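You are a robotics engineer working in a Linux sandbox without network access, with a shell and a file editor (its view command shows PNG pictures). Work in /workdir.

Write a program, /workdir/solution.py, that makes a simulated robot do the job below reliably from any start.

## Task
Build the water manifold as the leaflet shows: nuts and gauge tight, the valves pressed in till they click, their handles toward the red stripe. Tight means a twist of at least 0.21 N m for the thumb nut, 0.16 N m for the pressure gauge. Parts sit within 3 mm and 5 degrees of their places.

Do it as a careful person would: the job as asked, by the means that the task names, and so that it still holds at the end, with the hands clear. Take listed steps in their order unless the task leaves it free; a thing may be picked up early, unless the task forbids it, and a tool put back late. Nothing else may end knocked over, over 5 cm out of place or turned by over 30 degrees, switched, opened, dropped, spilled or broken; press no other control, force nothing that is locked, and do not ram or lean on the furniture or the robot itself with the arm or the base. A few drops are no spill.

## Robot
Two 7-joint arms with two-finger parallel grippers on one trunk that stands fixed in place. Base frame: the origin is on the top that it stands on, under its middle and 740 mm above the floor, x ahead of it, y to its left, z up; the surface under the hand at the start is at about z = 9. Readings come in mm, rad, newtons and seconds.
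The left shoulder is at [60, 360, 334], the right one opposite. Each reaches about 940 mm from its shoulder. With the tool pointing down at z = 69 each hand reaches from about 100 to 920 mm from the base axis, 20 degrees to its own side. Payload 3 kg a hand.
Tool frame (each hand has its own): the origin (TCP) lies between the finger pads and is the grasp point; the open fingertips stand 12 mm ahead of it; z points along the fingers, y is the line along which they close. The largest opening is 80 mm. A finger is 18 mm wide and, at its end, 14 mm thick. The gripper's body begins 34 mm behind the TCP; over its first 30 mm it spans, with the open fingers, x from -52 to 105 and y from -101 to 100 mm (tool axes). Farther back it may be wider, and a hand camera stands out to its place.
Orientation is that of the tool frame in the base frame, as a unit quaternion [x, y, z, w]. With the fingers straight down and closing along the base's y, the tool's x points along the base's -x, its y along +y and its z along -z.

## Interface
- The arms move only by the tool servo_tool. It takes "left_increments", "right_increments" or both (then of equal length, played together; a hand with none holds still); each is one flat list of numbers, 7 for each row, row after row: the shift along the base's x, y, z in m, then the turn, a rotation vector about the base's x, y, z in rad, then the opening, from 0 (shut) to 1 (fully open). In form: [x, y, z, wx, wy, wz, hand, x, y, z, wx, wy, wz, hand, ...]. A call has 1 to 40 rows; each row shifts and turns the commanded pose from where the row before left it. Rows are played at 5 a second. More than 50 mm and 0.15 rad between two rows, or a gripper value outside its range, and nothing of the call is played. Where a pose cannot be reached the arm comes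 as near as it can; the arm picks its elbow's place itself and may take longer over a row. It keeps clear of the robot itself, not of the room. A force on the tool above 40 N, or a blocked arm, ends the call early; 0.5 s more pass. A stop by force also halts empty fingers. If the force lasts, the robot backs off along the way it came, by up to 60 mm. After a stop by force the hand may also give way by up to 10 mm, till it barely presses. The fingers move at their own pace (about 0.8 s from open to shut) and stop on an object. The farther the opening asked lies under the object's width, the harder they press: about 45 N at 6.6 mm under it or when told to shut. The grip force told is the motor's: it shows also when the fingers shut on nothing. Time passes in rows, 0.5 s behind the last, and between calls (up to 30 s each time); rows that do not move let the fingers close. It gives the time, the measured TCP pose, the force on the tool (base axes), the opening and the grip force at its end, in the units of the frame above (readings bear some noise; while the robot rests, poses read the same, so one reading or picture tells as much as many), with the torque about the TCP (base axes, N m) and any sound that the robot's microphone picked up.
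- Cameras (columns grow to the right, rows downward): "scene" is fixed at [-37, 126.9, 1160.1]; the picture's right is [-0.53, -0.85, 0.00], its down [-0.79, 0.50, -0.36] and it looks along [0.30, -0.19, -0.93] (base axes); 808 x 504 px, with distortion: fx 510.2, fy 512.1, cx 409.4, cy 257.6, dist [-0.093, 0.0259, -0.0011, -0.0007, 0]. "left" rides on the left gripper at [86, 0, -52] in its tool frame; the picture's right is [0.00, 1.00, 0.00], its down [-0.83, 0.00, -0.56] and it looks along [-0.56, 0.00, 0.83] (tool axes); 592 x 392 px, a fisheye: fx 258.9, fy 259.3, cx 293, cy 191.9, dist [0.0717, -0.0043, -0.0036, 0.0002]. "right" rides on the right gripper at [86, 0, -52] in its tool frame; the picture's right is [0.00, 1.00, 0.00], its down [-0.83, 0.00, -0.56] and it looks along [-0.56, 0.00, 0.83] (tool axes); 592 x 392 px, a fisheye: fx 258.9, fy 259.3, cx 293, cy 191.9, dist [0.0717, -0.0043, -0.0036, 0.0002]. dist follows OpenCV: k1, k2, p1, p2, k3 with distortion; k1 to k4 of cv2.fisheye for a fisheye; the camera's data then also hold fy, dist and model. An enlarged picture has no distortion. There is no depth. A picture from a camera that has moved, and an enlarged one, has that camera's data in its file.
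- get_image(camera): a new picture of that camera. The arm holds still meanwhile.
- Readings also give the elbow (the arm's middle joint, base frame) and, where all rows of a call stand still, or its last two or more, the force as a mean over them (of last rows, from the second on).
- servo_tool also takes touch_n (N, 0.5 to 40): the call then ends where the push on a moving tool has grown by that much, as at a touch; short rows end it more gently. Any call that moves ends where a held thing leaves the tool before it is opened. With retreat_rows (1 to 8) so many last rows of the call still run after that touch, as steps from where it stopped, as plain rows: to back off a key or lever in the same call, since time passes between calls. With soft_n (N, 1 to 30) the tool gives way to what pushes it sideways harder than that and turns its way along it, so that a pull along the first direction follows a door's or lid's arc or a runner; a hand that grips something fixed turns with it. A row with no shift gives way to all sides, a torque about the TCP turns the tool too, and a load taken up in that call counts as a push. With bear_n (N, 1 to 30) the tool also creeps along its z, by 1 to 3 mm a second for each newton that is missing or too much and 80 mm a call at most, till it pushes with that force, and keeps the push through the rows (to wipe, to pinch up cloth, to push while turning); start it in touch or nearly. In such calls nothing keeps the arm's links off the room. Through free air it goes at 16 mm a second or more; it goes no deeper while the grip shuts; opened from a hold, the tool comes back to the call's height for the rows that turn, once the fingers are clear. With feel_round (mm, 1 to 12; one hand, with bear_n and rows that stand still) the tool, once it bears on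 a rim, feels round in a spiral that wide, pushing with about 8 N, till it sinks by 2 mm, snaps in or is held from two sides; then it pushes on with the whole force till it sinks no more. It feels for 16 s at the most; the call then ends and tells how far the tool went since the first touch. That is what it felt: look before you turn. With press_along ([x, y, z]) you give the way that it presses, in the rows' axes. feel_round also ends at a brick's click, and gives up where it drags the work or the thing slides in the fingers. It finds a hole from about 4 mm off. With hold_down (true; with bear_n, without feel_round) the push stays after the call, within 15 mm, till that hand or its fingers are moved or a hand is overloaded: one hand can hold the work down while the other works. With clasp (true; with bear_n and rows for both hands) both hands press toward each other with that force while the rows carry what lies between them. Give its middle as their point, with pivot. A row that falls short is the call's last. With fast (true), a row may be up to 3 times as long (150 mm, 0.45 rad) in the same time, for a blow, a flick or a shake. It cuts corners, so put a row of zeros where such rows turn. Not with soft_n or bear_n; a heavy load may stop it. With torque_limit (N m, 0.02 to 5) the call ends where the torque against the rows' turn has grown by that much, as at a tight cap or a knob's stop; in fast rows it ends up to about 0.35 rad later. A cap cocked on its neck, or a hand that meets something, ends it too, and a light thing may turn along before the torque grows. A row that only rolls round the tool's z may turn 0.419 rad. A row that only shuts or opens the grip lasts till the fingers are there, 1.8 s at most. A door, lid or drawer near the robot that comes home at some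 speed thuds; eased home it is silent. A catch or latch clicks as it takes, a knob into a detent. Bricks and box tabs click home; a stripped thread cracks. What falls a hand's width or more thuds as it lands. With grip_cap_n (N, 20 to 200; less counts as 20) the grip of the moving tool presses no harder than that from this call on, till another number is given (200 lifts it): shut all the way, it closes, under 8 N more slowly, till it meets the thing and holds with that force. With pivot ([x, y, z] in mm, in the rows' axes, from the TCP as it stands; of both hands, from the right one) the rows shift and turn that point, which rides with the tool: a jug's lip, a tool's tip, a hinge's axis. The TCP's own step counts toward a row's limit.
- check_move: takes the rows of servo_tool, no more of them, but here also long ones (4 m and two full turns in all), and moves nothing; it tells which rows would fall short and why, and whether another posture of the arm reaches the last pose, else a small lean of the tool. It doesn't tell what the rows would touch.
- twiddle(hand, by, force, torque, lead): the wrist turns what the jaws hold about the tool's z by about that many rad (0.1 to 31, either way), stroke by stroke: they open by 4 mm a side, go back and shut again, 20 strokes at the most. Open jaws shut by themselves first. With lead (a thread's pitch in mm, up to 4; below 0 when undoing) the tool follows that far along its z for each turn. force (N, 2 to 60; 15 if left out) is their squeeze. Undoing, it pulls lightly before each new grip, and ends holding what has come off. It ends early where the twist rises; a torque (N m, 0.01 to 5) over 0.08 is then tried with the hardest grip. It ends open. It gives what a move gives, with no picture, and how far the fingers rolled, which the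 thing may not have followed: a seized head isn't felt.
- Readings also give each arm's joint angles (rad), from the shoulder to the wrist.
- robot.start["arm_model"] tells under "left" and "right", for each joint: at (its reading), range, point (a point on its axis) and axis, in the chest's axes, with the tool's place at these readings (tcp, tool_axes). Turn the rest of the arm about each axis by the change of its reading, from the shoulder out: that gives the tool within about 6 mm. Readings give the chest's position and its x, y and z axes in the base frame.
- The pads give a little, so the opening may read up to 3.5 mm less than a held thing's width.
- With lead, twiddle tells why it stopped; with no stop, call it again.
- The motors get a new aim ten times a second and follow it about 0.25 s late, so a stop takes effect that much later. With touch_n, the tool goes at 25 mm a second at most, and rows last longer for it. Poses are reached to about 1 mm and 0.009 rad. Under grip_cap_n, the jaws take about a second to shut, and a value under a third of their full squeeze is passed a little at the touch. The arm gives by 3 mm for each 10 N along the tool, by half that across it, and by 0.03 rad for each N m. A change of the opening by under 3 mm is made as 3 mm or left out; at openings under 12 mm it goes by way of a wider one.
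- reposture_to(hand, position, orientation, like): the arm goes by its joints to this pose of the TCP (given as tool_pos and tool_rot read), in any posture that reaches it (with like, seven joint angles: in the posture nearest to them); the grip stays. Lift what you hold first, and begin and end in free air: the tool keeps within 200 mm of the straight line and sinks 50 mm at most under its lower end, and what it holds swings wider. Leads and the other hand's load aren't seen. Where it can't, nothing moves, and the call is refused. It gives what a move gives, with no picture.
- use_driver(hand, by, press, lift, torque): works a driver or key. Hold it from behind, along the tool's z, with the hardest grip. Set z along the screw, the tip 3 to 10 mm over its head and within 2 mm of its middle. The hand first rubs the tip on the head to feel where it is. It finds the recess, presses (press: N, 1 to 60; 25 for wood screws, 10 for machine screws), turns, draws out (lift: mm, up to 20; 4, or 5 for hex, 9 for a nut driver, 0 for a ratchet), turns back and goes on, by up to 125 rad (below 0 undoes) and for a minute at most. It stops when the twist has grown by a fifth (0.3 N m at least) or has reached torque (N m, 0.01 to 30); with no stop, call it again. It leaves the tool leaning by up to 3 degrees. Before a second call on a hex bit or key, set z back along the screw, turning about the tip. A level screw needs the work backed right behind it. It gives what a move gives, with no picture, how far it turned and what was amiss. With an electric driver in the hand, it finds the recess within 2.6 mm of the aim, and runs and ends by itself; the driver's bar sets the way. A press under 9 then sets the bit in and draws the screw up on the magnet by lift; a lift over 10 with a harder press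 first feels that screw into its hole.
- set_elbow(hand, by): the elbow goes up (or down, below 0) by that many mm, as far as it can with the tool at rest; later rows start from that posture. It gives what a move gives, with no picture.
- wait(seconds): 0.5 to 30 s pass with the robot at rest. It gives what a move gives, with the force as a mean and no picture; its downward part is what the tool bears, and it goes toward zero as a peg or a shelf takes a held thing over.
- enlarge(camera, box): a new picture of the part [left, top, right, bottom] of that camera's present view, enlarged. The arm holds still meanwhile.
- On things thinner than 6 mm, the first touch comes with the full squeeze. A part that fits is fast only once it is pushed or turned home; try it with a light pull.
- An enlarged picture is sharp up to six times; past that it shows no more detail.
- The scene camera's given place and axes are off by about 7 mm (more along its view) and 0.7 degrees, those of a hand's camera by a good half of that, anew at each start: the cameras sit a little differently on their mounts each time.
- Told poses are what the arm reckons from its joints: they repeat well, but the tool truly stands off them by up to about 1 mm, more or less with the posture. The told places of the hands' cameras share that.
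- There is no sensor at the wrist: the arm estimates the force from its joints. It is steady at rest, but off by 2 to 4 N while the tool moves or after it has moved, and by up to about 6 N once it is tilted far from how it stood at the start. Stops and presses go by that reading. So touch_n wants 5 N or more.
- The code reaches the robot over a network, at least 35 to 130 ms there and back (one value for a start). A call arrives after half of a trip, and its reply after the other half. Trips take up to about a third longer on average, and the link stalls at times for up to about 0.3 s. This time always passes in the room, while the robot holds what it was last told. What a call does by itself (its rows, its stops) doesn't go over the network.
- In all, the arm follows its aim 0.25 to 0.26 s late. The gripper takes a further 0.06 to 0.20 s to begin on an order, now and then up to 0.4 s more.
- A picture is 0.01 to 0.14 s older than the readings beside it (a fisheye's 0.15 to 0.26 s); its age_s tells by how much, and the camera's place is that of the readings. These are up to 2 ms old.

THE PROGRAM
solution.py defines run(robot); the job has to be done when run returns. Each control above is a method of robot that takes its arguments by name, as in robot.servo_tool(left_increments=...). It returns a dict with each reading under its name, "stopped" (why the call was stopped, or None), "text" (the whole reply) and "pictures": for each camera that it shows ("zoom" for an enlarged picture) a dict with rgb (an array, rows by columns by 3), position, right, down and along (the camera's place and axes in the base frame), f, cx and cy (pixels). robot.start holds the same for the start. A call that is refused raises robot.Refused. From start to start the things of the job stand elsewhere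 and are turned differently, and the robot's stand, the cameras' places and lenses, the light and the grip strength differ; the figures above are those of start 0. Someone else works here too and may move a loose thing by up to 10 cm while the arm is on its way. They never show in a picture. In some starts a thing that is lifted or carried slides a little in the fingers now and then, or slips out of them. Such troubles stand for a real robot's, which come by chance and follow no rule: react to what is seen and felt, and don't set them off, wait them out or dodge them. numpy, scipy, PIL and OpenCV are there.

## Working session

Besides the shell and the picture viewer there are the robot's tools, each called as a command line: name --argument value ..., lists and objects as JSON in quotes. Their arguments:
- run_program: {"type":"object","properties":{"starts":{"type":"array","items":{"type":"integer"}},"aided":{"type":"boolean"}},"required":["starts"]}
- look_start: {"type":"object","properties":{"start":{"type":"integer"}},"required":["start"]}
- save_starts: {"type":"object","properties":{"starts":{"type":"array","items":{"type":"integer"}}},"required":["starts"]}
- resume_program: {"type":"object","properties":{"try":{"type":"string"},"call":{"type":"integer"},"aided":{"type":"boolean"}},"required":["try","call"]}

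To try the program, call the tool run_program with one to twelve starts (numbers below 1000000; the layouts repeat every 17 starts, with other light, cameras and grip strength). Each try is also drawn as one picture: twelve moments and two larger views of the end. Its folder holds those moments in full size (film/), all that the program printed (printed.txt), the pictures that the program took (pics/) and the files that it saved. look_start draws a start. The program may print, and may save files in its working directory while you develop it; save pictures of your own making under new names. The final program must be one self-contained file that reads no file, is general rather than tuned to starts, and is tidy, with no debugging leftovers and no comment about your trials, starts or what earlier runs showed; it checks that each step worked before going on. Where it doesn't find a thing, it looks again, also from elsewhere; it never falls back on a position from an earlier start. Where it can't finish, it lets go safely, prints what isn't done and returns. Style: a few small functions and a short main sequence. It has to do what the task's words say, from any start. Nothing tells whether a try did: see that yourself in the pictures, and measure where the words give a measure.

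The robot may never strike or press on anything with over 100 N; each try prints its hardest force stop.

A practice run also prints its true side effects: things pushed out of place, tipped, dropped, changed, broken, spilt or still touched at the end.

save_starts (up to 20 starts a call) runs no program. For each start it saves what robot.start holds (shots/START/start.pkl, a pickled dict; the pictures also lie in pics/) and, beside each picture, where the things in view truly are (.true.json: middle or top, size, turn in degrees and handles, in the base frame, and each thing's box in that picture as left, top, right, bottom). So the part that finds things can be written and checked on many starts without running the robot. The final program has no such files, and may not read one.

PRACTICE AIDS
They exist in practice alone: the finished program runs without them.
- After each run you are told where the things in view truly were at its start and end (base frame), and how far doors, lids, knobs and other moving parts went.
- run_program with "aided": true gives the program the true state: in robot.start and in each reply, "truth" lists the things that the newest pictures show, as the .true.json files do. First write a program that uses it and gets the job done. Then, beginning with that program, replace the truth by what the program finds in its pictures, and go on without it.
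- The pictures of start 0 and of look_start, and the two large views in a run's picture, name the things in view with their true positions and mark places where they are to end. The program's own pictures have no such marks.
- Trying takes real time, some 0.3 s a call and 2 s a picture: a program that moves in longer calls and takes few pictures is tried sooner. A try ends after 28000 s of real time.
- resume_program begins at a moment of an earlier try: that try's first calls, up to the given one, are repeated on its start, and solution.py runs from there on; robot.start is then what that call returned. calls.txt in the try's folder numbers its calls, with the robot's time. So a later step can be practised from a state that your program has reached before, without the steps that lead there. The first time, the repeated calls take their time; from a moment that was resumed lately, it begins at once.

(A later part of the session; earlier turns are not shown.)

```bash
cd /workdir && cat src/geom.py src/shapes.py src/kin.py src/arm.py src/move.py
```

```text
import collections
import contextlib
import dataclasses
import functools
import itertools
import math
import re

import cv2
import numpy as np
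from numpy.linalg import inv, norm
from scipy import ndimage
from scipy.optimize import least_squares
from scipy.spatial import ConvexHull
from scipy.spatial.transform import Rotation

# ---------------------------------------------------------------- poses (4x4, mm)

X, Y, Z = np.eye(3)


def pose(p=(0, 0, 0), turn=(0, 0, 0)):
    """Pose from a position and a rotation vector or matrix."""
    T = np.eye(4)
    turn = np.asarray(turn, float)
    T[:3, :3] = turn if turn.ndim == 2 else cv2.Rodrigues(turn.copy())[0]
    T[:3, 3] = p
    return T


def shift(x=0.0, y=0.0, z=0.0):
    return pose((x, y, z))


def spin(axis, angle):
    return pose(turn=np.asarray(axis) * angle)


def shifts(points):
    return np.eye(4) + np.pad(np.asarray(points, float)[:, :, None], ((0, 0), (0, 1), (3, 0)))


def apply(T, points):
    return np.asarray(points, float) @ T[:3, :3].T + T[:3, 3]


def rotvec(T):
    return Rotation.from_matrix(T[:3, :3]).as_rotvec()


def unit(v):
    return v / np.maximum(norm(v, axis=-1, keepdims=True), 1e-9)


def heading(v):
    return math.atan2(v[1], v[0])


def apart(A, B):
    """Distance (mm) and angle (rad) between two poses."""
    return norm(A[:3, 3] - B[:3, 3]), norm(rotvec(inv(A) @ B))


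# ---------------------------------------------------------------- shapes


class Solid:
    """A convex piece of a thing, of one colour."""

    def __init__(self, colour, points):
        self.colour, self.hull = colour, ConvexHull(points)
        self.points = self.hull.points[self.hull.vertices]
        self.planes = np.unique(self.hull.equations.round(4), axis=0)
        self.centre = self.points.mean(0)
        self.radius = norm(self.points - self.centre, axis=1).max()

    def height(self, points):
        """How far the points stand over each face."""
        return points @ self.planes[:, :3].T + self.planes[:, 3]

    def entry(self, eye, rays):
        """How far along each ray the solid begins (inf: missed)."""
        speed = rays @ self.planes[:, :3].T
        t = -self.height(eye) / np.where(np.abs(speed) < 1e-9, 1e-9, speed)
        near, far = np.where(speed < 0, t, 0).max(1), np.where(speed >= 0, t, np.inf).min(1)
        return np.where(near < far, near, np.inf)

    def outline(self, eye, step):
        """Points on the outline as seen from eye, and the outward directions there."""
        front = self.hull.equations @ [*eye, 1] > 0
        face, corner = np.nonzero(front[:, None] & ~front[self.hull.neighbors])
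        a, b = (self.hull.points[self.hull.simplices[face, (corner + k) % 3]] for k in (1, 2))
        out = np.cross(b - a, unit((a + b) / 2 - eye))
        lengths = norm(out, axis=1) + 1e-9
        ends = np.cumsum(lengths)
        s = np.arange(step / 2, lengths.sum(), step)
        i = np.searchsorted(ends, s)
        points = b[i] + (a - b)[i] * ((ends[i] - s) / lengths[i])[:, None]
        return points, unit(out[i]) * np.sign(((points - self.centre) * out[i]).sum(1, keepdims=True))


def box(colour, x, y, z, bevel=0.0):
    corners = np.array(list(itertools.product(x, y, z)), float)
    inward = np.sign(corners.mean(0) - corners) * bevel
    return Solid(colour, np.vstack([corners + inward * (1 - axis) for axis in np.eye(3)]))


def mirrored(points, sides=(1,)):
    """A plain solid from its corners on the +y side."""
    return Solid(None, [(sx * x, sy * y, z) for x, y, z in points for sx in sides for sy in (1, -1)])


def rod(colour, width, span, at=(0, 0), along=2, bevel=0.0, sides=28):
    angles = np.arange(sides) * 2 * np.pi / sides
    rings = [(width / 2, span[0] + bevel), (width / 2, span[1] - bevel),
             (width / 2 - bevel, span[0]), (width / 2 - bevel, span[1])]
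    points = [(at[0] + r * np.cos(a), at[1] + r * np.sin(a), h) for r, h in rings for a in angles]
    return Solid(colour, np.roll(points, along + 1, axis=1))


def gaps(shape, poses, things, far=60.0):
    """The room (mm, at most far) between a shape at each of its poses and the things."""
    poses = np.asarray(poses).reshape(-1, 4, 4)
    room, centres, radii = np.full(len(poses), float(far)), np.array([a.centre for a in shape]), [a.radius for a in shape]
    for solids, T in things:
        M = inv(T) @ poses
        places = centres @ M[:, :3, :3].swapaxes(1, 2) + M[:, None, :3, 3]
        for b in solids:
            close = b.height(places).max(-1) - radii < room[:, None]
            for k in np.flatnonzero(close.any(0)):
                a, near = shape[k], close[:, k]
                R, t = M[near, :3, :3], M[near, None, :3, 3]
                split = np.maximum(b.height(a.points @ R.swapaxes(1, 2) + t).min(1).max(1),
                                   a.height((b.points - t) @ R).min(1).max(1))
                room[near] = np.minimum(room[near], split)
    return room


@functools.cache
def hand_shape(gap, back=0):
    """Fingers, body, camera and wrist in the tool frame, with the space they pass as they draw back that far."""
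    profile = [(9, 0, 12), (9, 14, 12), (9, 14, -2), (11, 0, -34), (11, 27, -34)]
    shape = [Solid(None, [(sx * x, sy * (gap / 2 + y), z) for x, y, z in profile for sx in (1, -1)]) for sy in (1, -1)]
    shape += [mirrored([(17, 98, -34), (21, 102, -42), (24, 102, -160), (44, 20, -160)], (1, -1)),
              mirrored([(20, 15, -104), (70, 15, -62), (92, 15, -48), (103, 15, -48), (114, 15, -72), (94, 15, -90)]),
              box(None, (-53, -20), (-19, 19), (-100, -45), 1), rod(None, 100, (-260, -108), sides=12)]
    return [Solid(None, np.vstack([solid.points, solid.points - back * Z])) for solid in shape]


def bar_shape(colour):
    shape = [box(colour, (-14.6, 14.6), (-160, 159.5), (0.2, 29.7), 0.6),
             rod("brass", 26.2, (159.5, 167.5), (15, 0), 1), rod("brass", 20.6, (167.5, 185.2), (15, 0), 1, 0.7)]
    shape += [box(colour, (-18.5, 18.5), (y - 3, y + 3), (0.2, 30.8), 0.4) for y in (-118.7, 118.7)]
    for y in PORTS:
        shape += [rod(colour, 28, (29.7, 45), (0, y), bevel=0.5), rod("bore", 15.9, (44.9, 45.05), (0, y))]
    if colour == "blue":
        shape += [rod("brass", 24.6, (29.7, 45.3), (0, GAUGE_PORT), bevel=0.5),
                  rod("bore", 12.2, (45.2, 45.35), (0, GAUGE_PORT))]
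    return shape


def valve_shape(colour):
    return [rod("brass", 15.3, (0, 14.7), bevel=1), rod("brass", 24.5, (14.7, 19)),
            box(colour, (-11.7, 11.7), (-11.7, 11.7), (19, 50.5), 1.2), rod(colour, 22, (50.5, 66.8), bevel=1),
            rod("pale", 18, (66.8, 67)), rod(colour, 10, (67, 67.05)), rod("brass", 8.5, (11.7, 18), (0, 35), 0),
            box("cream", (18, 23.8), (-5.3, 5.3), (20, 54.6), 0.8)]


def plate_shape():
    """x runs from the red stripe to the blue one, y toward the inlets."""
    shape = [box("grey", (-103, 103), (-190, 190), (0, 18)),
             box("blue", (70.2, 91.8), (-19.8, 109.8), (18, 18.1)), box("red", (-91.8, -70.2), (-19.8, 109.8), (18, 18.1))]
    for y in STUDS:
        span = (y - 11.8, y + 11.8)
        shape += [box("dark", x, span, (18, top), 0.6) for x, top in
                  [((-69.8, 69.8), 26.2), ((-29.1, 29.1), 43.7), ((61, 69.7), 43.7), ((-69.7, -61), 43.7)]]
        shape.append(rod("pale", 8.2, (43.7, 79.5), (0, y), bevel=1))
    return shape


LENS = [Solid(None, [(86, y, -52) for y in (-15, 15)] + [(x, y, z) for x, z in ((80, -26), (60, -42)) for y in (-20, 20)])]
STUDS, PORTS, GAUGE_PORT = (135.0, -135.0), (91.8, 35.8, -20.2), -83.3
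PLATE = plate_shape()
STRAP = [box("pale", (-67.8, 67.8), (-12, 12), (16.8, 16.9)), box("pale", (-61.8, 61.8), (-12, 12), (8.8, 8.9)),
         box("steel", (-67.8, 67.8), (-12, 12), (8.9, 16.8)), rod("bore", 9.4, (8.75, 16.95)),
         box("steel", (61.8, 67.8), (-12, 12), (0, 8.9)), box("steel", (-67.8, -61.8), (-12, 12), (0, 8.9))]
NUT = [rod("brass", 17, (0, 7)), rod("dark", 31.3, (7, 18.9), bevel=0.3)]
GAUGE = [rod("brass", 11.5, (0, 8)), rod("brass", 20, (8, 19.5)), rod("pale", 49, (19.5, 19.6)),
         rod("chrome", 50, (19.6, 41.7)), rod("pale", 49.4, (41.7, 41.8))]
BLOCK = [box("brown", (-108, 108), (-108, 108), (0, 20))]
LEAFLET = [Solid("print", [(x, y, z) for x, z in [(0, 0), (134, 265), (193, 0)] for y in (-210, 210)])]
TABLE = [box("wood", (-2000, 2000), (-2000, 2000), (-100, 0))]
WALLS = [box(None, (480, 900), (-2000, 2000), (0, 1500)), box(None, (-1000, 900), (-1200, -800), (0, 1500)),
         box(None, (140, 900), (-2000, 2000), (730, 1500)), box(None, (-1000, 900), (-2000, 2000), (940, 1500)),
         box(None, (-1000, 900), (-1200, -745), (0, 3)), box(None, (-1000, 900), (745, 2000), (0, 3))]
POLE = [rod(None, 104, (0, 90), sides=12), box(None, (-120, 72), (-36, 36), (90, 122)),
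        box(None, (-200, 25), (-45, 45), (122, 1200))]
FOOT = [Solid(None, np.vstack([rod(None, 148, (0, 20), sides=16).points, rod(None, 120, (20, 140), sides=16).points])),
        mirrored([(-155, 70, 0), (-155, 70, 90), (-15, 96, 0), (-15, 96, 25), (-60, 96, 25), (0, 60, 140)]),
        rod(None, 120, (140, 390), sides=16)]


# ---------------------------------------------------------------- kinematics


class Chain:
    """The joints of one arm."""

    def __init__(self, model, chest):
        self.at, self.axis = np.array(model["at"]), unit(np.array(model["axis"]) @ chest[:3, :3].T)
        self.point = apply(chest, model["point"])
        self.low, self.high = (np.array(model["range"]) + (0.03, -0.03)).T
        self.tool = chest @ pose(model["tcp"], Rotation.from_matrix(np.array(model["tool_axes"]).T).as_matrix())
        self.rest = np.array([0, 0, 0, 2.1, 0, 1.0, (self.low[6] + self.high[6]) / 2])
        self.shunned = collections.deque(maxlen=10)

    def forward(self, q):
        """Tool poses, joint places and joint axes for rows of joint angles."""
        T = np.tile(np.eye(4), (len(q), 1, 1))
        points, axes = [], []
        for axis, point, angle in zip(self.axis, self.point, (q - self.at).T):
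            points.append(T[:, :3, :3] @ point + T[:, :3, 3])
            axes.append(T[:, :3, :3] @ axis)
            step = np.tile(np.eye(4), (len(q), 1, 1))
            step[:, :3, :3] = Rotation.from_rotvec(angle[:, None] * axis).as_matrix()
            step[:, :3, 3] = point - step[:, :3, :3] @ point
            T = T @ step
        return T @ self.tool, np.stack(points, 1), np.stack(axes, 1)

    def follow(self, goals, q, rounds=40):
        """Joint angles near q that reach the goals, and whether they do."""
        q = np.clip(q, self.low, self.high)
        for k in range(rounds + 1):
            T, points, axes = self.forward(q)
            turn = Rotation.from_matrix(goals[:, :3, :3] @ T[:, :3, :3].swapaxes(1, 2)).as_rotvec()
            error = np.hstack([(goals - T)[:, :3, 3] / 400, turn])
            if k == rounds:
                return q, np.abs(error).max(1) < 0.003
            J = np.concatenate([np.cross(axes, T[:, None, :3, 3] - points) / 400, axes], 2).swapaxes(1, 2)
            room = np.clip(np.stack([q - self.low, self.high - q]) + 0.08, 0, 0.6)
            ease = (k < rounds - 8) * np.clip(
                (self.rest - q) * [.02, 0, .15, 0, .05, 0, .02] + 0.03 * (1 / room[0] - 1 / room[1]), -0.3, 0.3)
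            wanted = error[..., None] - J @ ease[..., None]
            move = ease + (J.swapaxes(1, 2) @ np.linalg.solve(J @ J.swapaxes(1, 2) + 1e-3 * np.eye(6), wanted))[..., 0]
            q = np.clip(q + move / np.maximum(1, np.abs(move).max(1, keepdims=True) / 0.4), self.low, self.high)

    def strain(self, q):
        """How awkward a posture is: far from rest, near a limit, or with the elbow or the wrist nearly straight."""
        room = np.minimum(q - self.low, self.high - q)
        return ((q - self.rest) ** 2 @ [.1, .1, .3, .1, .15, .1, .05] + (np.maximum(0.3 - room, 0) ** 2).sum(-1) * 25
                + np.maximum(1.1 - q[..., 3], 0) ** 2 * 50 + np.maximum(0.3 - q[..., 5], 0) * 8)

    def doubtful(self, q):
        """The added cost of swinging to a posture: it may fold the wrist onto the shoulder, or have failed lately."""
        return (25 * (q[..., 3] + np.maximum(0.2 * np.abs(np.sin(q[..., 2])), 0.17 * (q[..., 5] < 0)) > 3.0)
                + sum(np.where(np.abs(q - shunned)[..., :4].max(-1) < 0.1, np.inf, 0) for shunned in self.shunned))

    def postures(self, goals):
        """For each goal the postures that reach it, at many rolls of the last joint (nan: none)."""
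        (tool,), (points,), (axes,) = self.forward(np.zeros((1, 7)))
        signs, roll = axes.sum(1).round(), np.linspace(self.low[6], self.high[6], 48)
        unroll = np.array([tool[:3, :3] @ apply(spin(-axes[6], angle), np.eye(3)).T for angle in roll])
        R = goals[:, None, :3, :3] @ unroll
        wrist = goals[:, None, :3, 3] + R @ (points[5] - points[6]) + (goals[:, None, :3, :3] @ ((points[6] - tool[:3, 3]) @ tool[:3, :3]))
        x, y, z = np.einsum("nkij,nki->jnk", R, points[1] - wrist)
        upper, lower = (points[[1, 5]] - points[3]) @ [1, 0, 1j]
        with np.errstate(invalid="ignore"):
            elbow = np.angle(lower / upper) % (2 * np.pi) - np.arccos(
                (abs(upper) ** 2 + abs(lower) ** 2 - x * x - y * y - z * z) / abs(2 * upper * lower))
            back = upper * np.exp(1j * elbow) - lower
            across = np.sqrt(back.real ** 2 - y * y) * np.array([1, -1])[:, None, None]
        twist, tip = np.angle(back.real * (across - 1j * y)), np.angle((x + 1j * z) * (across - 1j * back.imag) / 1j) + np.pi / 2
        forearm = np.nan_to_num(np.stack(np.broadcast_arrays(elbow, twist, tip), -1))
        R = R @ Rotation.from_euler("YZY", forearm.reshape(-1, 3)).inv().as_matrix().reshape(*twist.shape, 3, 3)
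        q = [np.stack(np.broadcast_arrays(np.arctan2(s * R[..., 1, 2], s * R[..., 0, 2]), s * np.arccos(R[..., 2, 2].clip(-1, 1)),
                                          np.arctan2(s * R[..., 2, 1], -s * R[..., 2, 0]), elbow, twist, tip, roll * signs[6]), -1)
             for s in (1, -1)]
        return np.concatenate(np.concatenate(q), 1) * signs

    def solve(self, goals):
        """The easiest posture for each goal and its strain (inf: out of reach)."""
        goals = np.array(goals).reshape(-1, 4, 4)
        q = self.postures(goals)
        strain = np.where(((q >= self.low) & (q <= self.high)).all(2), self.strain(q) + self.doubtful(q), np.inf)
        q, strain = np.nan_to_num(q[np.arange(len(q)), strain.argmin(1)]), strain.min(1)
        eased, reached = self.follow(goals, q, 16)
        less = np.where(reached, self.strain(eased) + self.doubtful(eased), np.inf)
        return np.where((less < strain)[:, None], eased, q), np.minimum(less, strain)

    def links(self, q):
        """Centres of balls that enclose the arm: two at the shoulder, three to the elbow, four to the wrist, one past it."""
        T, points, axes = self.forward(q)
        shoulder, elbow, wrist = points[:, 1], points[:, 3], points[:, 5]
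        return np.stack([shoulder + k * axes[:, 1] for k in (-75, 75)] + [shoulder + (elbow - shoulder) * k for k in (.3, .65, 1)]
                        + [elbow + (wrist - elbow) * k for k in (.25, .5, .75, 1)] + [T[:, :3, 3] - 205 * T[:, :3, 2]], 1)

    def tools(self, q):
        return self.forward(q)[0]


# ---------------------------------------------------------------- the arms

LINK_RADIUS, ARMS_APART, BERTH, SWAY = 68, 200, 25, 0.5
BALL = [Solid(None, LINK_RADIUS * 1.12 * unit(np.array(list(itertools.product((-1, 0, 1), repeat=3)))))]


class Trouble(Exception):
    """A step did not work."""


class NoWay(Trouble):
    """An arm does not get to where it should."""


class Arm:
    """One arm with its gripper and its camera."""

    def __init__(self, robot, readings, name):
        self.robot, self.readings, self.name = robot, readings, name
        chest = pose(readings["chest position"], np.array(readings["chest axes"]).T)
        self.chain = Chain(readings["arm_model"][name], chest)
        self.foot = (FOOT, shift(*self.chain.point[0, :2]))
        self.lens = View(readings["pictures"][name])
        self.camera = inv(self.T) @ self.lens.told
        self.mount = np.eye(4)
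        self.opening = self.gap
        self.load, self.hold, self.width, self.sure = None, None, 0, False

    def read(self, what):
        return np.array(self.readings[f"{self.name}_{what}"], float)

    @property
    def T(self):
        return pose(self.read("tool_pos"), Rotation.from_quat(self.read("tool_rot")).as_matrix())

    @property
    def q(self):
        return self.read("joint angles")

    @property
    def gap(self):
        return float(self.read("finger_gap"))

    def shape(self, sway=0.0):
        """The hand and what it holds, which may tip by so much between the fingers, in the tool frame."""
        load = [Solid(None, np.vstack([apply(spin(Y, tip) @ inv(self.hold), self.load.kind.corners) for tip in (-sway, 0, sway)]))
                ] if self.load else []
        return hand_shape(round(self.gap)) + load

    def body(self, q):
        """The whole arm in a posture, as things."""
        return [(self.shape(), self.chain.tools(q[None])[0])] + [(BALL, pose(p)) for p in self.chain.links(q[None])[0]]

    def call(self, control, **arguments):
        try:
            reply = getattr(self.robot, control)(**arguments)
        except self.robot.Refused as refusal:
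            raise NoWay(f"{control} was refused: {refusal}") from None
        self.readings.update(reply)
        if self.load and (sounds := re.findall("heard: (snap|click|pop)", reply["text"])):
            self.load.clicked = sounds[-1] != "pop"
        if self.load and "left the tool" in (reply["stopped"] or ""):
            raise Trouble(f"the {self.load.kind.name} has slipped out")
        return reply

    def play(self, step, turn, count, control="servo_tool", **guards):
        row = [*np.divide(step, 1000), *turn, min(self.opening / 80, 1)]
        return self.call(control, **{f"{self.name}_increments": [float(v) for v in row] * count}, **guards)

    def check_reach(self, step):
        """See that the tool can be shifted by so much."""
        text = self.play(step, (0, 0, 0), 1, "check_move")["text"]
        if any(float(short) > 3 for short in re.findall(r"short by ([\d.]+) mm", text)):
            raise NoWay(f"the {self.name} arm does not reach so far")

    def rest(self, seconds=0.5):
        return self.call("wait", seconds=seconds)

    def grip(self, opening):
        self.opening = opening
        return self.play((0, 0, 0), (0, 0, 0), 3)

    def slide(self, goal, pace=5.0, **guards):
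        """Move the tool straight to a pose, pace mm a row; the reply tells of a stop."""
        step, turn = (goal - self.T)[:3, 3], rotvec(goal @ inv(self.T))
        count = int(min(40, max(norm(step) / pace, norm(turn) * 100 / pace) + 1))
        return self.play(step / count, turn / count, count, **guards)

    def swing(self, q):
        """Move by the joints to the posture q; with a load, in halves where the whole way is refused."""
        goal = self.chain.tools(q[None])[0]
        try:
            reply = self.call("reposture_to", hand=self.name, position=goal[:3, 3].tolist(), like=q.tolist(),
                              orientation=Rotation.from_matrix(goal[:3, :3]).as_quat().tolist())
        except NoWay:
            if self.load and np.abs(q - self.q).max() > 0.3:
                self.swing((self.q + q) / 2)
                return self.swing(q)
            self.chain.shunned.append(q)
            raise
        if reply["stopped"]:
            self.sure = False
            self.slide(shift(z=50) @ self.T, touch_n=12)
        if reply["stopped"] or apart(self.T, goal)[0] > 8:
            raise NoWay(f"the {self.name} arm stopped on its way: {reply['stopped']}")

    def picture(self, points=None):
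        """A picture from the hand, enlarged on the points if some are given."""
        if points is None:
            return View(self.call("get_image", camera=self.name)["pictures"][self.name], self.mount)
        pixels = self.lens.project(points, self.T @ self.camera @ self.mount)
        size = np.array(self.lens.rgb.shape[1::-1])
        middle = np.clip((pixels.min(0) + pixels.max(0)) / 2, 30, size - 30)
        half = np.clip(np.ptp(pixels, axis=0) / 2 + 12, 45, 170)
        frame = np.concatenate([np.maximum(middle - half, 0), np.minimum(middle + half, size)])
        return View(self.call("enlarge", camera=self.name, box=[int(v) for v in frame])["pictures"]["zoom"], self.mount)


# ---------------------------------------------------------------- free moves

DOWN = spin(Y, np.pi)


class Cell:
    """The arms and what is known of the room."""

    def __init__(self, robot):
        readings = dict(robot.start)
        self.arms = [Arm(robot, readings, name) for name in ("left", "right")]
        self.fixtures = [(TABLE, np.eye(4)), (POLE, np.eye(4)), (BALL, pose(readings["pictures"]["scene"]["position"]))]
        self.unseen = [([box(None, (100, 900), (-900, 1100), (0, 130)), box(None, (560, 900), (-900, 1100), (0, 255))],
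                        np.eye(4)), (WALLS, shift(280, min(290, self.arms[1].T[1, 3] + 670)))]
        self.parts = []
        self.plate = None
        self.rng = np.random.default_rng(0)

    def other(self, arm):
        return self.arms[arm is self.arms[0]]

    def things(self, without=None):
        """All that stands still."""
        held = [arm.load for arm in self.arms]
        return (self.fixtures + [arm.foot for arm in self.arms]
                + [(p.kind.shape, p.T) for p in self.parts if p.T is not None and p not in [without, *held]])

    def look(self, arm, points=None):
        """A picture from a hand that knows where the robot itself is in it."""
        view = arm.picture(points)
        view.arm, view.tool, other = arm, view.told @ inv(arm.camera), self.other(arm)
        view.robot = ([(hand_shape(round(arm.gap))[:3], view.tool), (hand_shape(round(other.gap)), other.T)]
                      + arm.body(arm.q)[1:8] + other.body(other.q)[1:])
        return view

    def room(self, arm, q, shape=None, without=None):
        """How much room the hand, its load and the links have in each posture, wherever the other arm is."""
        other, shape, things = self.other(arm), shape or arm.shape(SWAY), self.things(without) + self.unseen
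        tools, links = arm.chain.tools(q), arm.chain.links(q)
        own = [(BALL, pose(arm.chain.point[1]))] + [(BALL, shifts(links[:, k])) for k in (2, 3, 4, 5)]
        return np.min([gaps(shape, tools, things + own, 100),
                       gaps(shape, tools, [other.foot, (BALL, pose(other.chain.point[1]))], 100) - 12,
                       arms_room(links, other.chain.point[1]),
                       links_room(links[:, 2:], [thing for thing in things if thing is not arm.foot])], 0)

    def between(self, arm, q, theirs):
        """The room between an arm in each posture and the other arm in the posture theirs."""
        hand, *balls = self.other(arm).body(theirs)
        shape, tools, links = arm.shape(), arm.chain.tools(q), arm.chain.links(q)
        return np.min([gaps(shape, tools, [hand], 100), gaps(shape, tools, balls, 100) - 12, links_room(links, [hand]) - 12,
                       *(arms_room(links, T[:3, 3]) for _, T in balls[:9])], 0)

    def room_now(self, arm, q, shape=None):
        return np.minimum(self.room(arm, q, shape), self.between(arm, q, self.other(arm).q))


def arms_room(links, point):
    """The room between links and a point of the other arm; the distance that the robot keeps has a berth in it."""
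    beyond = norm(links[:, :9] - point, axis=2).min(1) - ARMS_APART
    return 2 * beyond + BERTH * (beyond > 0)


def links_room(links, things):
    return np.min([solid.height(apply(inv(T), links)).max(2).min(1) for solids, T in things for solid in solids], 0) - LINK_RADIUS


def grow_way(cell, arm, ends, free):
    """Postures in short free steps from one end to the other: two trees grow toward each other till they meet."""
    trees, stride = [[[end]] for end in ends], np.array([.05, .05, .05, .05, .1, .1, .12])
    for turn in range(80):
        mine, theirs = trees[turn % 2], trees[1 - turn % 2]
        tips, others = np.array([way[-1] for way in mine]), np.array([way[-1] for way in theirs])
        closest = np.argsort(norm((others[:, None] - tips) / stride, axis=2).min(1))[:3]
        aims = ends[0] + cell.rng.random((24, 1)) * (ends[1] - ends[0]) + cell.rng.normal(size=(24, 7)) * (0.4 + turn / 60)
        aims = np.vstack([others[closest], others[-4:], aims.clip(arm.chain.low, arm.chain.high)])
        nearest = norm((aims[:, None] - tips) / stride, axis=2).argmin(1)
        shares = np.arange(1, 13)[:, None] / np.abs((aims - tips[nearest]) / stride).max(1).clip(1)
        lines = tips[nearest] + shares.clip(0, 1)[..., None] * (aims - tips[nearest])
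        for k, count in enumerate(free(lines.reshape(-1, 7)).reshape(12, -1).cumprod(0).sum(0)):
            if count and k < len(closest) and shares[count - 1, k] >= 1:
                return (mine[nearest[k]] + theirs[closest[k]][::-1])[::1 - 2 * (turn % 2)]
            if count:
                mine.append(mine[nearest[k]] + [lines[count - 1, k]])
    arm.chain.shunned.append(ends[1])
    raise NoWay(f"the {arm.name} arm has no free way")


def swing_to(cell, arm, goal):
    """Bring an arm to a posture by straight moves of its joints that touch nothing."""
    def free(q):
        away = np.abs(q[:, None] - ends)[..., :4].max(2)
        return ((cell.room_now(arm, q) > (rooms - 3 + 50 * away).min(1).clip(None, BERTH))
                & (arm.chain.tools(q)[:, 2, 3] > lowest - 20) & ((arm.chain.doubtful(q) == 0) | (away.min(1) < 0.25)))

    def straight(a, b):
        q = np.linspace(a, b, int(np.abs(b - a).max() / 0.04) + 3)
        places = arm.chain.tools(q)[:, :3, 3]
        return (places[:, 2].min() > places[[0, -1], 2].min() - 35
                and norm(places - np.linspace(*places[[0, -1]], len(q)), axis=1).max() < (50 if arm.load else 170)
                and free(q).all())

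    ends = np.array([arm.q, goal])
    rooms, lowest = cell.room_now(arm, ends), arm.chain.tools(ends)[:, 2, 3].min()
    if cell.room_now(arm, ends, arm.shape(0.1))[1] < 1 or arm.chain.doubtful(goal) == np.inf:
        raise NoWay(f"the {arm.name} arm has no room there")
    way = list(ends) if straight(*ends) else grow_way(cell, arm, ends, free)
    while len(way) > 1:
        way = way[next((k for k in range(len(way) - 1, 1, -1) if straight(way[0], way[k])), 1):]
        arm.swing(way[0])


def first_that_works(action, options):
    """Carry out the action with the first of the options with which it works; that option."""
    for option in options:
        with contextlib.suppress(NoWay):
            action(*option)
            return option
    raise NoWay("no way was found")


def park(cell, arm, theirs):
    """Fold an arm up, out of the way of the postures that the other is going to pass; that one first leaves its shoulder free."""
    other, folds = cell.other(arm), [(-0.5, 0, 2.4), (-0.9, 0, 2.4), (-0.8, 0, 2.0), (-0.35, 1.2, 1.8), (-0.35, -1.2, 1.8)]
    q = np.array([[a, lean, twist, bend, 0, np.pi - lean - bend, roll] for a in np.radians(np.arange(-90, 91, 10))
                  for lean, twist, bend in folds for roll in (-1.5, 0) if abs(a + twist) < 1.6])
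    rooms = np.array([cell.between(arm, q, posture) for posture in theirs])
    aside = norm(arm.chain.tools(q)[:, None, :2, 3] - other.chain.links(theirs[-1][None])[..., :2], axis=2).min(1)
    q = q[np.argsort(np.abs(q - arm.q).sum(1) + 100 / rooms.clip(10).min(0) + 300 / rooms[-1].clip(1) + (350 - aside).clip(0) / 70)]
    if np.abs(q[0] - arm.q).max() > 0.1:
        if arms_room(other.chain.links(other.q[None]), arm.chain.point[1]) < 200:
            with contextlib.suppress(NoWay):
                swing_to(cell, other, other.q - (0.25, 0.1, 0, 0, 0, 0, 0))
        first_that_works(swing_to, [(cell, arm, posture) for posture in q[cell.room_now(arm, q) > 10][:4]])


def travel(cell, arm, q):
    """Bring an arm to a posture through free air; the other arm makes way."""
    other, swept = cell.other(arm), np.linspace(arm.q, q, 6)[1:]
    if (cell.between(arm, swept, other.q) < [35, 35, 35, 35, 70]).any():
        with contextlib.suppress(NoWay):
            park(cell, other, swept)
    swing_to(cell, arm, q)


def viewpoints(cell, arm, target, distance, leans):
    """Tool poses and postures that look at a point, the direction of each look, and its cost."""
    sight = apply(arm.camera, [0, -0.12 * distance, distance])
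    tools = np.array([pose(target) @ spin(Z, yaw) @ spin(Y, 0.48 - lean) @ DOWN @ pose(-sight)
                      for lean in leans for yaw in np.radians(np.arange(0, 360, 30) + cell.rng.uniform(0, 30))])
    q, strain = arm.chain.solve(tools)
    ways = unit((tools @ arm.camera)[:, :3, 3] - target)
    hidden = first_hit(cell.things(), target + 50 * ways, ways)[0] < distance
    cost = strain + 0.3 * np.abs(q - arm.q).max(1) + 10 * hidden + np.where(cell.room(arm, q) < BERTH, np.inf, 0)
    return tools, q, ways, cost


def go_look(cell, arms, target, distance, leans, extra=lambda tools, ways: 0):
    """Bring the best placed of the arms to where its camera looks at a point; that arm."""
    options = []
    for arm, farther in itertools.product(arms, (0, 130)):
        tools, q, ways, cost = viewpoints(cell, arm, np.array(target, float), distance + farther, leans)
        options += zip(cost + extra(tools, ways) + farther / 20, itertools.repeat(arm), q)
    options.sort(key=lambda option: option[0])
    _, arm, _ = first_that_works(travel, [(cell, arm, q) for cost, arm, q in options[:8] if cost < 40])
    arm.rest()
    return arm
```

```bash
cd /workdir && cat src/plan.py src/work.py
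```

```text
# ---------------------------------------------------------------- the parts and how they can be held

SPARE, TIGHT, BACK = 12, 6, 60


def pinches(point, closing, width, cost, depths=(0, 4, 8)):
    """Grasps across a thing from all sides: the tool's pose in the thing's frame, the width and the cost."""
    first = -Z if abs(closing[2]) < 0.5 else X
    for y, angle, depth in itertools.product((closing, -closing), np.radians(np.arange(0, 360, 15)), depths):
        z = apply(spin(y, angle), first)
        yield pose(point - depth * z, np.array([np.cross(y, z), y, z]).T), width, cost + depth ** 2 / 50


def round_pinches(point, width, cost, depths=(0, 4, 8), step=30):
    for angle in np.radians(np.arange(0, 180, step)):
        yield from pinches(point, apply(spin(Z, angle), X), width, cost, depths)


class Kind(Looks):
    """A kind of part: how it looks, lies, is held and goes in."""

    def __init__(self, name, shape, step, ups, turns, grasps, lean):
        super().__init__(shape, step)
        self.name, self.ups, self.lean = name, ups, lean
        self.hover = shift(z=35 + 0.6 * self.radius)
        self.turns = np.array([spin(Z, 2 * np.pi * k / turns) for k in range(turns)])
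        self.grasps, self.widths, self.costs = (np.array(column) for column in zip(*grasps))
        itself = [(shape, np.eye(4))]
        fits = (self.room_for(2, np.eye(4), itself) > 0) & (gaps(LENS, self.grasps, itself) > 0)
        self.grasps, self.widths, self.costs = self.grasps[fits], self.widths[fits], self.costs[fits]

    def room_for(self, spare, T, things):
        """The room that a hand, opened by so much more than needed, has at each grasp of a part at T."""
        room = np.zeros(len(self.grasps))
        for width in set(self.widths):
            room[self.widths == width] = gaps(hand_shape(min(80, int(width) + spare), BACK), T @ self.grasps[self.widths == width], things, 12)
        return room

    def beside(self, hold, width):
        """The added cost of each grasp while the other hand has this hold."""
        room = self.room_for(SPARE, np.eye(4), [(hand_shape(width + SPARE, BACK), hold)])
        return np.where(room > 3, (12 - room) / 4, np.inf)

    @functools.cache
    def beside_grasp(self, k):
        return self.beside(self.grasps[k], int(self.widths[k]))


def bar_kind(colour):
    grasps = [grasp for y in (8, -20, 36, -50, 66) for grasp in pinches((0, y, 20), X, 29, abs(y - 8) / 12, (0, 6, 11))]
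    grasps += [*pinches((0, 8, 15), Z, 30, 1, (2,)), *pinches((0, -52, 15), Z, 30, 5, (2,))]
    grasps += [grasp for y in PORTS[1:] for grasp in round_pinches((0, y, 42.5), 28, 4, (0,))]
    return Kind(f"{colour} bar", bar_shape(colour), 8, [Z, X, -X], 1, grasps, 0.8)


def valve_kind(colour):
    grasps = [*round_pinches(Z * 4.5, 15, 0.5, step=15), *round_pinches(Z * 62, 22, 4, step=15), *pinches(Z * 33.4, Z, 67, 2),
              *pinches(Z * 44, Y, 23, 0), *pinches((6, 0, 44), X, 35, 1), *pinches((6, 0, 30), X, 35, 1)]
    grasps += [grasp for x in (-6, 6) for grasp in pinches((x, 0, 33.4), Z, 67, 3.5, (4, 8))]
    return Kind(f"{colour} valve", valve_shape(colour), 3.5, [Y, -Y, X, Z, -Z], 1, grasps, 0.28)


def strap_kind():
    """The strap is never held so that it points at the hand's camera."""
    grasps = [grasp for x in (0, -25, 25, -50, 50) for grasp in pinches((x, 0, 13), Y, 24, abs(x) / 40, (2, 5, 8))
              if abs(apply(grasp[0], LENS[0].points[0])[2] - 13) > 25]
    grasps += [grasp for x in (0, -42, 42) for grasp in pinches((x, 0, 13), Z, 8, 1, (2,))]
    return Kind("strap", STRAP, 4.5, [Z, -Z, Y], 2, grasps, 0.8)


@functools.cache
def kinds():
    gauge = [*round_pinches(Z * 31, 50, 0, (0, 4, 12)), *round_pinches(Z * 8, 19, 1, (0, 4)), *pinches(Z * 21, Z, 42, 3, (0,))]
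    nut = [*round_pinches(Z * 13, 31, 0, (2.5, 8)), *round_pinches(Z * -2, 17, 2, (0,))]
    return {kind.name: kind for kind in [
        bar_kind("red"), bar_kind("blue"), valve_kind("red"), valve_kind("blue"), strap_kind(),
        Kind("gauge", GAUGE, 4, [Z, -Z, X + Z], 12, gauge, 0.1), Kind("nut", NUT, 3, [Z, -Z, X], 12, nut, 0.1)]}


class Part:
    def __init__(self, kind, T=None):
        self.kind, self.T, self.step, self.missed = kind, T, None, []
        self.clicked = self.fast = False
        self.tries = self.doubts = 0

    @property
    def middle(self):
        return apply(self.T, self.kind.centre)


# ---------------------------------------------------------------- choosing grasps

HANDOVER = 4


def reach_costs(cell, arm, tools, aside, without=None):
    """Postures for tool poses shifted aside, and the cost of reaching those, the poses themselves, and drawing back."""
    if not len(tools):
        return np.zeros((0, 7)), np.zeros(0)
    q_aside, cost = arm.chain.solve(aside)
    q, reached = arm.chain.follow(tools, q_aside, 16)
    cost += 16 * ~arm.chain.follow(tools @ shift(z=-BACK), q_aside, 8)[1]
    wrist = hand_shape(40)[-1:]
    room = np.minimum(cell.room(arm, q, wrist, without=without), cell.room(arm, q_aside, wrist, without=without))
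    room = np.min([room, *(gaps(hand_shape(40), poses, [cell.other(arm).foot]) - 27 for poses in (aside, tools))], 0)
    return q_aside, np.where(reached & (room > 5), (cost + arm.chain.strain(q)) / 2 + 25 / room.clip(5), np.inf)


def placings(cell, arm, kind, goals, holds, widths):
    """For each hold the cost of putting the part at its best goal, which goal that is, and the posture above it."""
    tools = goals[None] @ holds[:, None]
    room = np.array([gaps(hand_shape(int(width) + TIGHT, BACK), row, cell.things(), 10) if -hold[2, 2] > math.cos(kind.lean)
                     else np.zeros(len(goals)) for row, hold, width in zip(tools, holds, widths)])
    cost, q = np.full(room.shape, np.inf), np.zeros((*room.shape, 7))
    q[room > 0.8], cost[room > 0.8] = reach_costs(cell, arm, tools[room > 0.8], kind.hover @ tools[room > 0.8])
    best = cost.argmin(1)
    return cost.min(1) + 20 * (1 + holds[:, 2, 2]), best, q[np.arange(len(holds)), best]


def prospects(cell, kind, goals):
    """For each arm what each grasp will cost till the part is at a goal, with one handover at most."""
    direct = {arm: placings(cell, arm, kind, goals, kind.grasps, kind.widths)[0] + kind.costs for arm in cell.arms}
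    upright = np.flatnonzero(kind.grasps[:, 2, 2] < -0.99)
    return {arm: np.min([direct[arm]] + [kind.costs + HANDOVER + kind.beside_grasp(int(k)) + direct[cell.other(arm)][k]
                                         for k in upright if direct[cell.other(arm)][k] < np.inf], 0)
            for arm in cell.arms}


def pickings(cell, part, goals):
    """The ways to pick a part up that lead to a goal, best first: arm, grasp, opening and the posture before it."""
    kind, options, later = part.kind, [], prospects(cell, part.kind, goals)
    wide, narrow = (kind.room_for(spare, part.T, cell.things(part)) for spare in (SPARE, TIGHT))
    ks = np.flatnonzero(narrow > 1)
    for arm in cell.arms:
        tools = part.T @ kind.grasps[ks]
        postures, costs = reach_costs(cell, arm, tools, tools @ shift(z=-BACK), part)
        costs += (3 - wide[ks]).clip(0, 5) + 3 * (1 + tools[:, 2, 2]) + cell.rng.random(len(ks)) * 3 * (part.tries - 1)
        costs += sum(8 * (np.abs(tools - T) / [1, 1, 1, 60] < 0.2).all((1, 2)) for T in part.missed)
        for i in np.argsort(costs + np.minimum(later[arm][ks], 12))[:min(30, np.isfinite(costs).sum())]:
            k = int(ks[i])
            twice = kind.costs[k] + HANDOVER + np.min(kind.beside_grasp(k) + later[cell.other(arm)])
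            opening = kind.widths[k] + (SPARE if wide[k] > min(2, narrow[k] - 0.5) else TIGHT)
            options.append((costs[i] + min(later[arm][k], twice), arm, k, opening, postures[i]))
    return [option[1:] for option in sorted(options, key=lambda option: option[0]) if option[0] < 60]


def draggings(cell, part):
    """The ways to slide a part to where more grasps reach it, best first: arm, shift and the posture over the part."""
    kind, things, options = part.kind, cell.things(part), []
    top = apply(part.T, kind.heart) * [1, 1, 0] + Z * apply(part.T, kind.corners)[:, 2].max()
    tools = np.array([pose(top) @ spin(Z, yaw) @ pose(turn=lean) @ DOWN @ shift(z=-12) for yaw in np.radians(np.arange(0, 360, 30))
                      for lean in np.array([0 * X, X, -X, Y, -Y, 2 * Y, -2 * Y]) * 0.3])
    starts = [(arm, *reach_costs(cell, arm, tools, shift(z=BACK) @ tools, part)) for arm in cell.arms]
    for angle, length in itertools.product(np.radians(np.arange(0, 360, 20)), (40, 90, 180)):
        way = apply(spin(Z, angle), length * X)
        path = shifts(np.linspace(0, way, 10))
        room = gaps(kind.shape, path @ part.T, things[1:])
        if room.min() > min(room[0] - 0.5, 4) and part.middle[0] + way[0] > 110 and abs(part.middle[1] + way[1] - cell.plate.T[1, 3]) < 700:
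            gain = np.sqrt((kind.room_for(SPARE, path[-1] @ part.T, things) > 2).mean()) * 60 - length / 40
            clear = gaps(hand_shape(0, BACK), path[:, None] @ tools, things, 10).reshape(10, -1).min(0)
            for arm, postures, costs in starts:
                costs = costs + reach_costs(cell, arm, tools, path[-1] @ tools, part)[1] + 30 * (1 + tools[:, 2, 2])
                costs = np.where(clear > 3, costs - clear / 3 + 3 * cell.rng.random(len(tools)), np.inf)
                options.append((costs.min() - gain, arm, way, postures[costs.argmin()]))
    return [option[1:] for option in sorted(options, key=lambda option: option[0]) if option[0] < 60]


def meeting(cell, giver, grasp):
    """Where the giver should hold its part for the other hand to take a grasp: the cost and both postures."""
    taker = cell.other(giver)
    poses = np.tile(np.eye(4), (3000, 1, 1))
    poses[:, :3, :3] = Rotation.random(3000, random_state=0).as_matrix()
    poses[:, :3, 3] = cell.rng.uniform((280, -170, 130), (470, 170, 270), (3000, 3)) - poses[:, :3, :3] @ giver.load.kind.centre
    ease = sum(((poses @ hold)[:, :3, 2] * unit(poses[:, :3, 3] - arm.chain.point[0] - 200 * Z)).sum(1)
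               for arm, hold in ((giver, giver.hold), (taker, grasp)))
    poses = poses[np.argsort(-ease)[:120]]
    q_giver, cost = giver.chain.solve(poses @ giver.hold)
    q_taker, more = reach_costs(cell, taker, poses @ grasp, poses @ grasp @ shift(z=-BACK))
    room = np.minimum(cell.room(giver, q_giver), gaps(hand_shape(80, BACK), poses @ grasp, cell.things()))
    links = norm(giver.chain.links(q_giver)[:, :9, None] - taker.chain.links(q_taker)[:, None, :9], axis=3).min((1, 2))
    cost = np.where((room > BERTH) & (links > ARMS_APART + 50), cost + more + poses[:, 2, 3] / 100, np.inf)
    k = cost.argmin()
    return cost[k], q_giver[k], q_taker[k]


# ---------------------------------------------------------------- taking parts

HELD, SLIPPED = [.04, .04, .04, .01, .03, .02], [1, .04, 1, .01, 1, .02]


def look_about(cell, place, distance, *views):
    """Pictures of a place from two sides, with those that there are already."""
    def from_aside(_, ways):
        return 6 * (1 - ways[:, 2]) + sum(25 * np.maximum(0, ways @ unit(view.T[:3, 3] - place) - 0.8) for view in views)

    while len(views) < 2:
        views += (cell.look(go_look(cell, cell.arms, place, distance, (0.1, 0.4, 0.65, 0.9), from_aside)),)
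    return views


def seek_missing(cell, place):
    """Seek the parts whose place is not known: about a place, then on the whole bench."""
    if any(part.T is None for part in cell.parts):
        with contextlib.suppress(Trouble):
            find_parts(cell, look_about(cell, place * [1, 1, 0], 330), place, (220, 220))
    if any(part.T is None for part in cell.parts):
        find_parts(cell, overview(cell, cell.rng.uniform(-70, 70, 2)), apply(cell.plate.T, (40, 0, 0)), (400, 740))


def inspect(cell, part):
    """Look at a part from two sides and learn how it, and what lies about it, stands now; whether it is still there."""
    middle = part.middle
    views = look_about(cell, middle, 210 + part.kind.radius / 2)
    for other in cell.parts:
        if other.T is not None and not other.step and norm(other.middle - middle) < 150 + other.kind.radius:
            mask_known(views, cell.things(other))
            if other is part or other.kind.match(views, other.T[None])[1] > 0.8:
                other.T = search(other.kind, views, cell.things(other), apply(other.T, [other.kind.heart]), other.T)
    find_parts(cell, views, middle, (140, 140))
    return part.T is not None and norm(part.middle - middle) < 40


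def choose(cell, kind, goal):
    """The part of a kind to take next, freshly seen; one that lies at the goal comes first."""
    for _ in range(3):
        loose, place = [part for part in cell.parts if part.kind is kind and not part.step and part.T is not None], goal
        if loose:
            part = min(loose, key=lambda part: (norm(part.middle - goal) > 70, part.tries // 2))
            place = part.middle
            if inspect(cell, part):
                return part
        seek_missing(cell, place)
    raise Trouble(f"no {kind.name} is to be seen")


def close_up(cell, arm, kind, T):
    arm.rest()
    return cell.look(arm, apply(T, kind.corners))


def grasp(arm, part, k):
    """From before a grasp: go in, close the fingers and see that they hold the part."""
    before, opening, goal, width = arm.T, arm.opening, part.T @ part.kind.grasps[k], part.kind.widths[k]
    if not arm.slide(goal @ shift(z=-BACK / 3), touch_n=8)["stopped"]:
        arm.slide(goal, touch_n=8)
    if apart(arm.T, goal)[0] < 3.5:
        arm.grip(0)
        if -4.5 < arm.gap - width < 4:
            arm.load, arm.width, arm.sure, part.step, part.tries = part, arm.gap, False, None, 0
            arm.hold = part.kind.grasps[k] @ pose((inv(goal) @ arm.T)[:3, 3] * [1, 0, 1])
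            return
        arm.grip(opening)
    part.missed.append(goal)
    arm.slide(before, touch_n=15)
    raise Trouble(f"the {part.kind.name} was not where the fingers went")


def measure_hold(cell, arm, *views):
    """See how the part lies between the fingers, where it may have slid or tipped; the picture of that."""
    def fit(hold, shares, reaches):
        T, quality = kind.fit(views, arm.T @ inv(hold), cell.things(), slack_along(arm.T, shares), reaches)
        return inv(T) @ arm.T, quality

    def score(found):
        return found[1] - 0.15 - np.dot(apart(found[0], arm.hold), (0.004, 0.3))

    arm.rest()
    if arm.gap < arm.width - 4:
        raise Trouble(f"the {arm.load.kind.name} has slipped out")
    kind, views = arm.load.kind, [cell.look(arm), *views]
    hold, quality = fit(arm.hold, HELD, (5, 3, 2, 1.2))
    note("hold", kind.name, (inv(hold) - inv(arm.hold))[:3, 3], np.degrees(rotvec(inv(hold) @ arm.hold)), "q %.2f" % quality, err(cell, kind, arm.T @ inv(hold)))
    if quality < 0.58:
        slid = [fit(arm.hold @ inv(pose((x, 0, z), Y * tip)), SLIPPED, (8, 3))
                for x in (-9, 0, 9) for z in (-4, 5, 14) for tip in np.linspace(-0.45, 0.45, 5)]
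        best = max((fit(each, SLIPPED, (3, 2, 1.2)) for each, _ in sorted(slid, key=score)[-4:]), key=score)
        note("slid?", (inv(best[0]) - inv(arm.hold))[:3, 3], np.degrees(rotvec(inv(best[0]) @ arm.hold)), "q %.2f score %.2f" % (best[1], score(best)), err(cell, kind, arm.T @ inv(best[0])))
        hold = best[0] if score(best) > quality else hold
    arm.sure = len(views) > 1 or (arm.sure or quality > 0.45) and not has_slid(arm.hold, hold)
    arm.hold = hold
    return views[0]


def has_slid(before, hold):
    return np.greater(apart(before, hold), (4, 0.06)).any()


def drag_clear(cell, part):
    """Slide a part out of a tight spot, with the shut fingertips on top of it."""
    def drag(arm, way, q):
        note("drag", part.kind.name, arm.name, part.middle, way)
        arm.grip(0)
        travel(cell, arm, q)
        arm.check_reach(-BACK * Z)
        arm.slide(shift(z=-BACK - 20) @ arm.T, 3, touch_n=6)
        arm.play(way / 30, (0, 0, 0), 30, bear_n=7, press_along=[0, 0, -1])
        arm.slide(shift(z=BACK) @ arm.T, 8)
        part.T = pose(way) @ part.T

    first_that_works(drag, draggings(cell, part)[:15])


def approach(cell, options):
    """Bring an opened hand before the first of the grasps that it can get to; the arm and that grasp."""
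    def go(arm, k, opening, q):
        arm.grip(opening)
        travel(cell, arm, q)
        arm.check_reach(BACK * arm.T[:3, 2])

    return first_that_works(go, options[:12])[:2]


def pick_up(cell, kind, goals):
    """Take up a loose part of a kind in a way that leads to one of the goals."""
    part = choose(cell, kind, goals[0, :3, 3])
    part.tries += 1
    if part.tries % 4 == 0 or not (options := pickings(cell, part, goals)):
        drag_clear(cell, part)
        raise Trouble(f"the {kind.name} lay in a tight spot")
    arm, k = approach(cell, options)
    note("pick", kind.name, arm.name, arm.opening, kind.grasps[k][:3, 3], kind.grasps[k][:3, 2], (part.T @ kind.grasps[k])[:3, 2])
    view, slack = close_up(cell, arm, kind, part.T), LEVEL.copy()
    slack[:3, :3] = np.eye(3) - 0.98 * np.outer(*[unit(part.middle - view.T[:3, 3])] * 2)
    T, quality = kind.fit([view], part.T, cell.things(part), slack)
    note("last look", (T - part.T)[:3, 3], np.degrees(rotvec(T @ inv(part.T))), "q %.2f" % quality, err(cell, kind, T))
    if quality < 0.35:
        raise Trouble(f"the {kind.name} has been moved")
    part.T = T
    grasp(arm, part, k)
    if arm.slide(shift(z=15) @ arm.T, touch_n=15)["stopped"] and arm.gap > arm.width - 4:
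        let_go(arm, TIGHT)
        raise Trouble(f"the {kind.name} is stuck")
    arm.slide(shift(z=kind.radius / 2) @ arm.T @ shift(z=-BACK * 0.7), 8, touch_n=20)
    measure_hold(cell, arm)


def present(cell, giver, costs):
    """Bring the other hand before one of the cheapest grasps, and see the hold with both cameras; that grasp and its picture."""
    def meet(k, q_giver, q_taker):
        note("meet", kind.widths[k], kind.grasps[k][:3, 3], kind.grasps[k][:3, 2], giver.chain.forward(q_giver[None])[0][0][:3, 2:].T)
        taker.grip(kind.widths[k] + SPARE)
        travel(cell, giver, q_giver)
        swing_to(cell, taker, q_taker)

    kind, taker = giver.load.kind, cell.other(giver)
    costs = costs + kind.beside(giver.hold, round(giver.gap) + 1)
    options = [(k, *meeting(cell, giver, kind.grasps[k])) for k in np.argsort(costs)[:4] if costs[k] < np.inf]
    options.sort(key=lambda option: costs[option[0]] + option[1])
    k, _, _ = first_that_works(meet, [(k, *postures) for k, cost, *postures in options if cost < 60])
    view = close_up(cell, taker, kind, giver.T @ inv(giver.hold))
    measure_hold(cell, giver, view)
    return k, view


def hand_over(cell, giver, goals):
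    """Pass the part to the other hand, which takes it by a grasp that leads to a goal, unless it has slid meanwhile."""
    part, kind, taker, before = giver.load, giver.load.kind, cell.other(giver), giver.hold
    k, view = present(cell, giver, prospects(cell, kind, goals)[taker])
    if has_slid(before, giver.hold) or kind.beside(giver.hold, round(giver.gap) - 4)[k] == np.inf:
        return
    T = giver.T @ inv(giver.hold)
    part.T, quality = kind.fit([view], T, [], FREE * 0.03)
    note("taker sees", (inv(T) @ part.T)[:3, 3], np.degrees(rotvec(inv(T) @ part.T)), "q %.2f" % quality, err(cell, kind, part.T))
    grasp(taker, part, k)
    let_go(giver, SPARE)
    measure_hold(cell, taker)


def fetch(cell, kind, goals):
    """Get a part of a kind into a hand that can put it at one of the goals; that arm."""
    if not any(arm.load for arm in cell.arms):
        pick_up(cell, kind, goals)
    for _ in range(6):
        arm = max(cell.arms, key=lambda arm: bool(arm.load))
        if placings(cell, arm, kind, goals, arm.hold[None], [arm.gap])[0][0] > 30:
            hand_over(cell, arm, goals)
        elif arm.sure:
            return arm
        else:
            present(cell, arm, kind.costs)
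    raise Trouble(f"the {kind.name} cannot be brought to its place")


def let_go(arm, spare):
    """Open the fingers and draw back."""
    arm.load.T, arm.load = arm.T @ inv(arm.hold), None
    arm.grip(max(arm.width + spare, arm.gap))
    arm.slide(arm.T @ shift(z=-BACK), 10)


def over_free_spot(cell, arm):
    """Bring what the hand holds over a free spot of the bench."""
    kind, spots = arm.load.kind, grid(cell.plate.T[:3, 3], (180, 540), 60).reshape(-1, 3)
    poses = shift(z=2) @ rest_poses(kind, spots)[::3]
    room = gaps(kind.shape, poses, cell.things()[1:])
    poses, room = poses[room > 10], room[room > 10]
    fits = gaps(hand_shape(round(arm.gap) + SPARE, BACK), poses @ arm.hold, cell.things(), 12) > 1
    some = cell.rng.permutation(np.flatnonzero(fits))[:250]
    tools = poses[some] @ arm.hold
    q, cost = reach_costs(cell, arm, tools, kind.hover @ tools)
    best = np.argsort(cost + norm(tools[:, :2, 3] - (400, 0), axis=1) / 100 - room[some] / 5)[:5]
    first_that_works(travel, [(cell, arm, q[k]) for k in best if cost[k] < np.inf])


def set_down(arm):
    """Lower what the hand holds till it rests, and let go."""
    arm.slide(shift(z=-5 - apply(arm.T @ inv(arm.hold), arm.load.kind.corners)[:, 2].min()) @ arm.T, 3, touch_n=6)
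    let_go(arm, SPARE)


def recover(cell, keep):
    """After trouble: seek a part that has left the fingers, and keep or lay down one that has not."""
    for arm in cell.arms:
        if arm.load:
            arm.grip(0)
            if arm.gap < 3:
                arm.load.T, arm.load = None, None
                arm.slide(shift(z=BACK) @ arm.T, 8, touch_n=15)
                arm.grip(80)
                seek_missing(cell, arm.T[:3, 3])
            elif arm.gap < arm.width - 4 or not keep:
                over_free_spot(cell, arm)
                set_down(arm)
```

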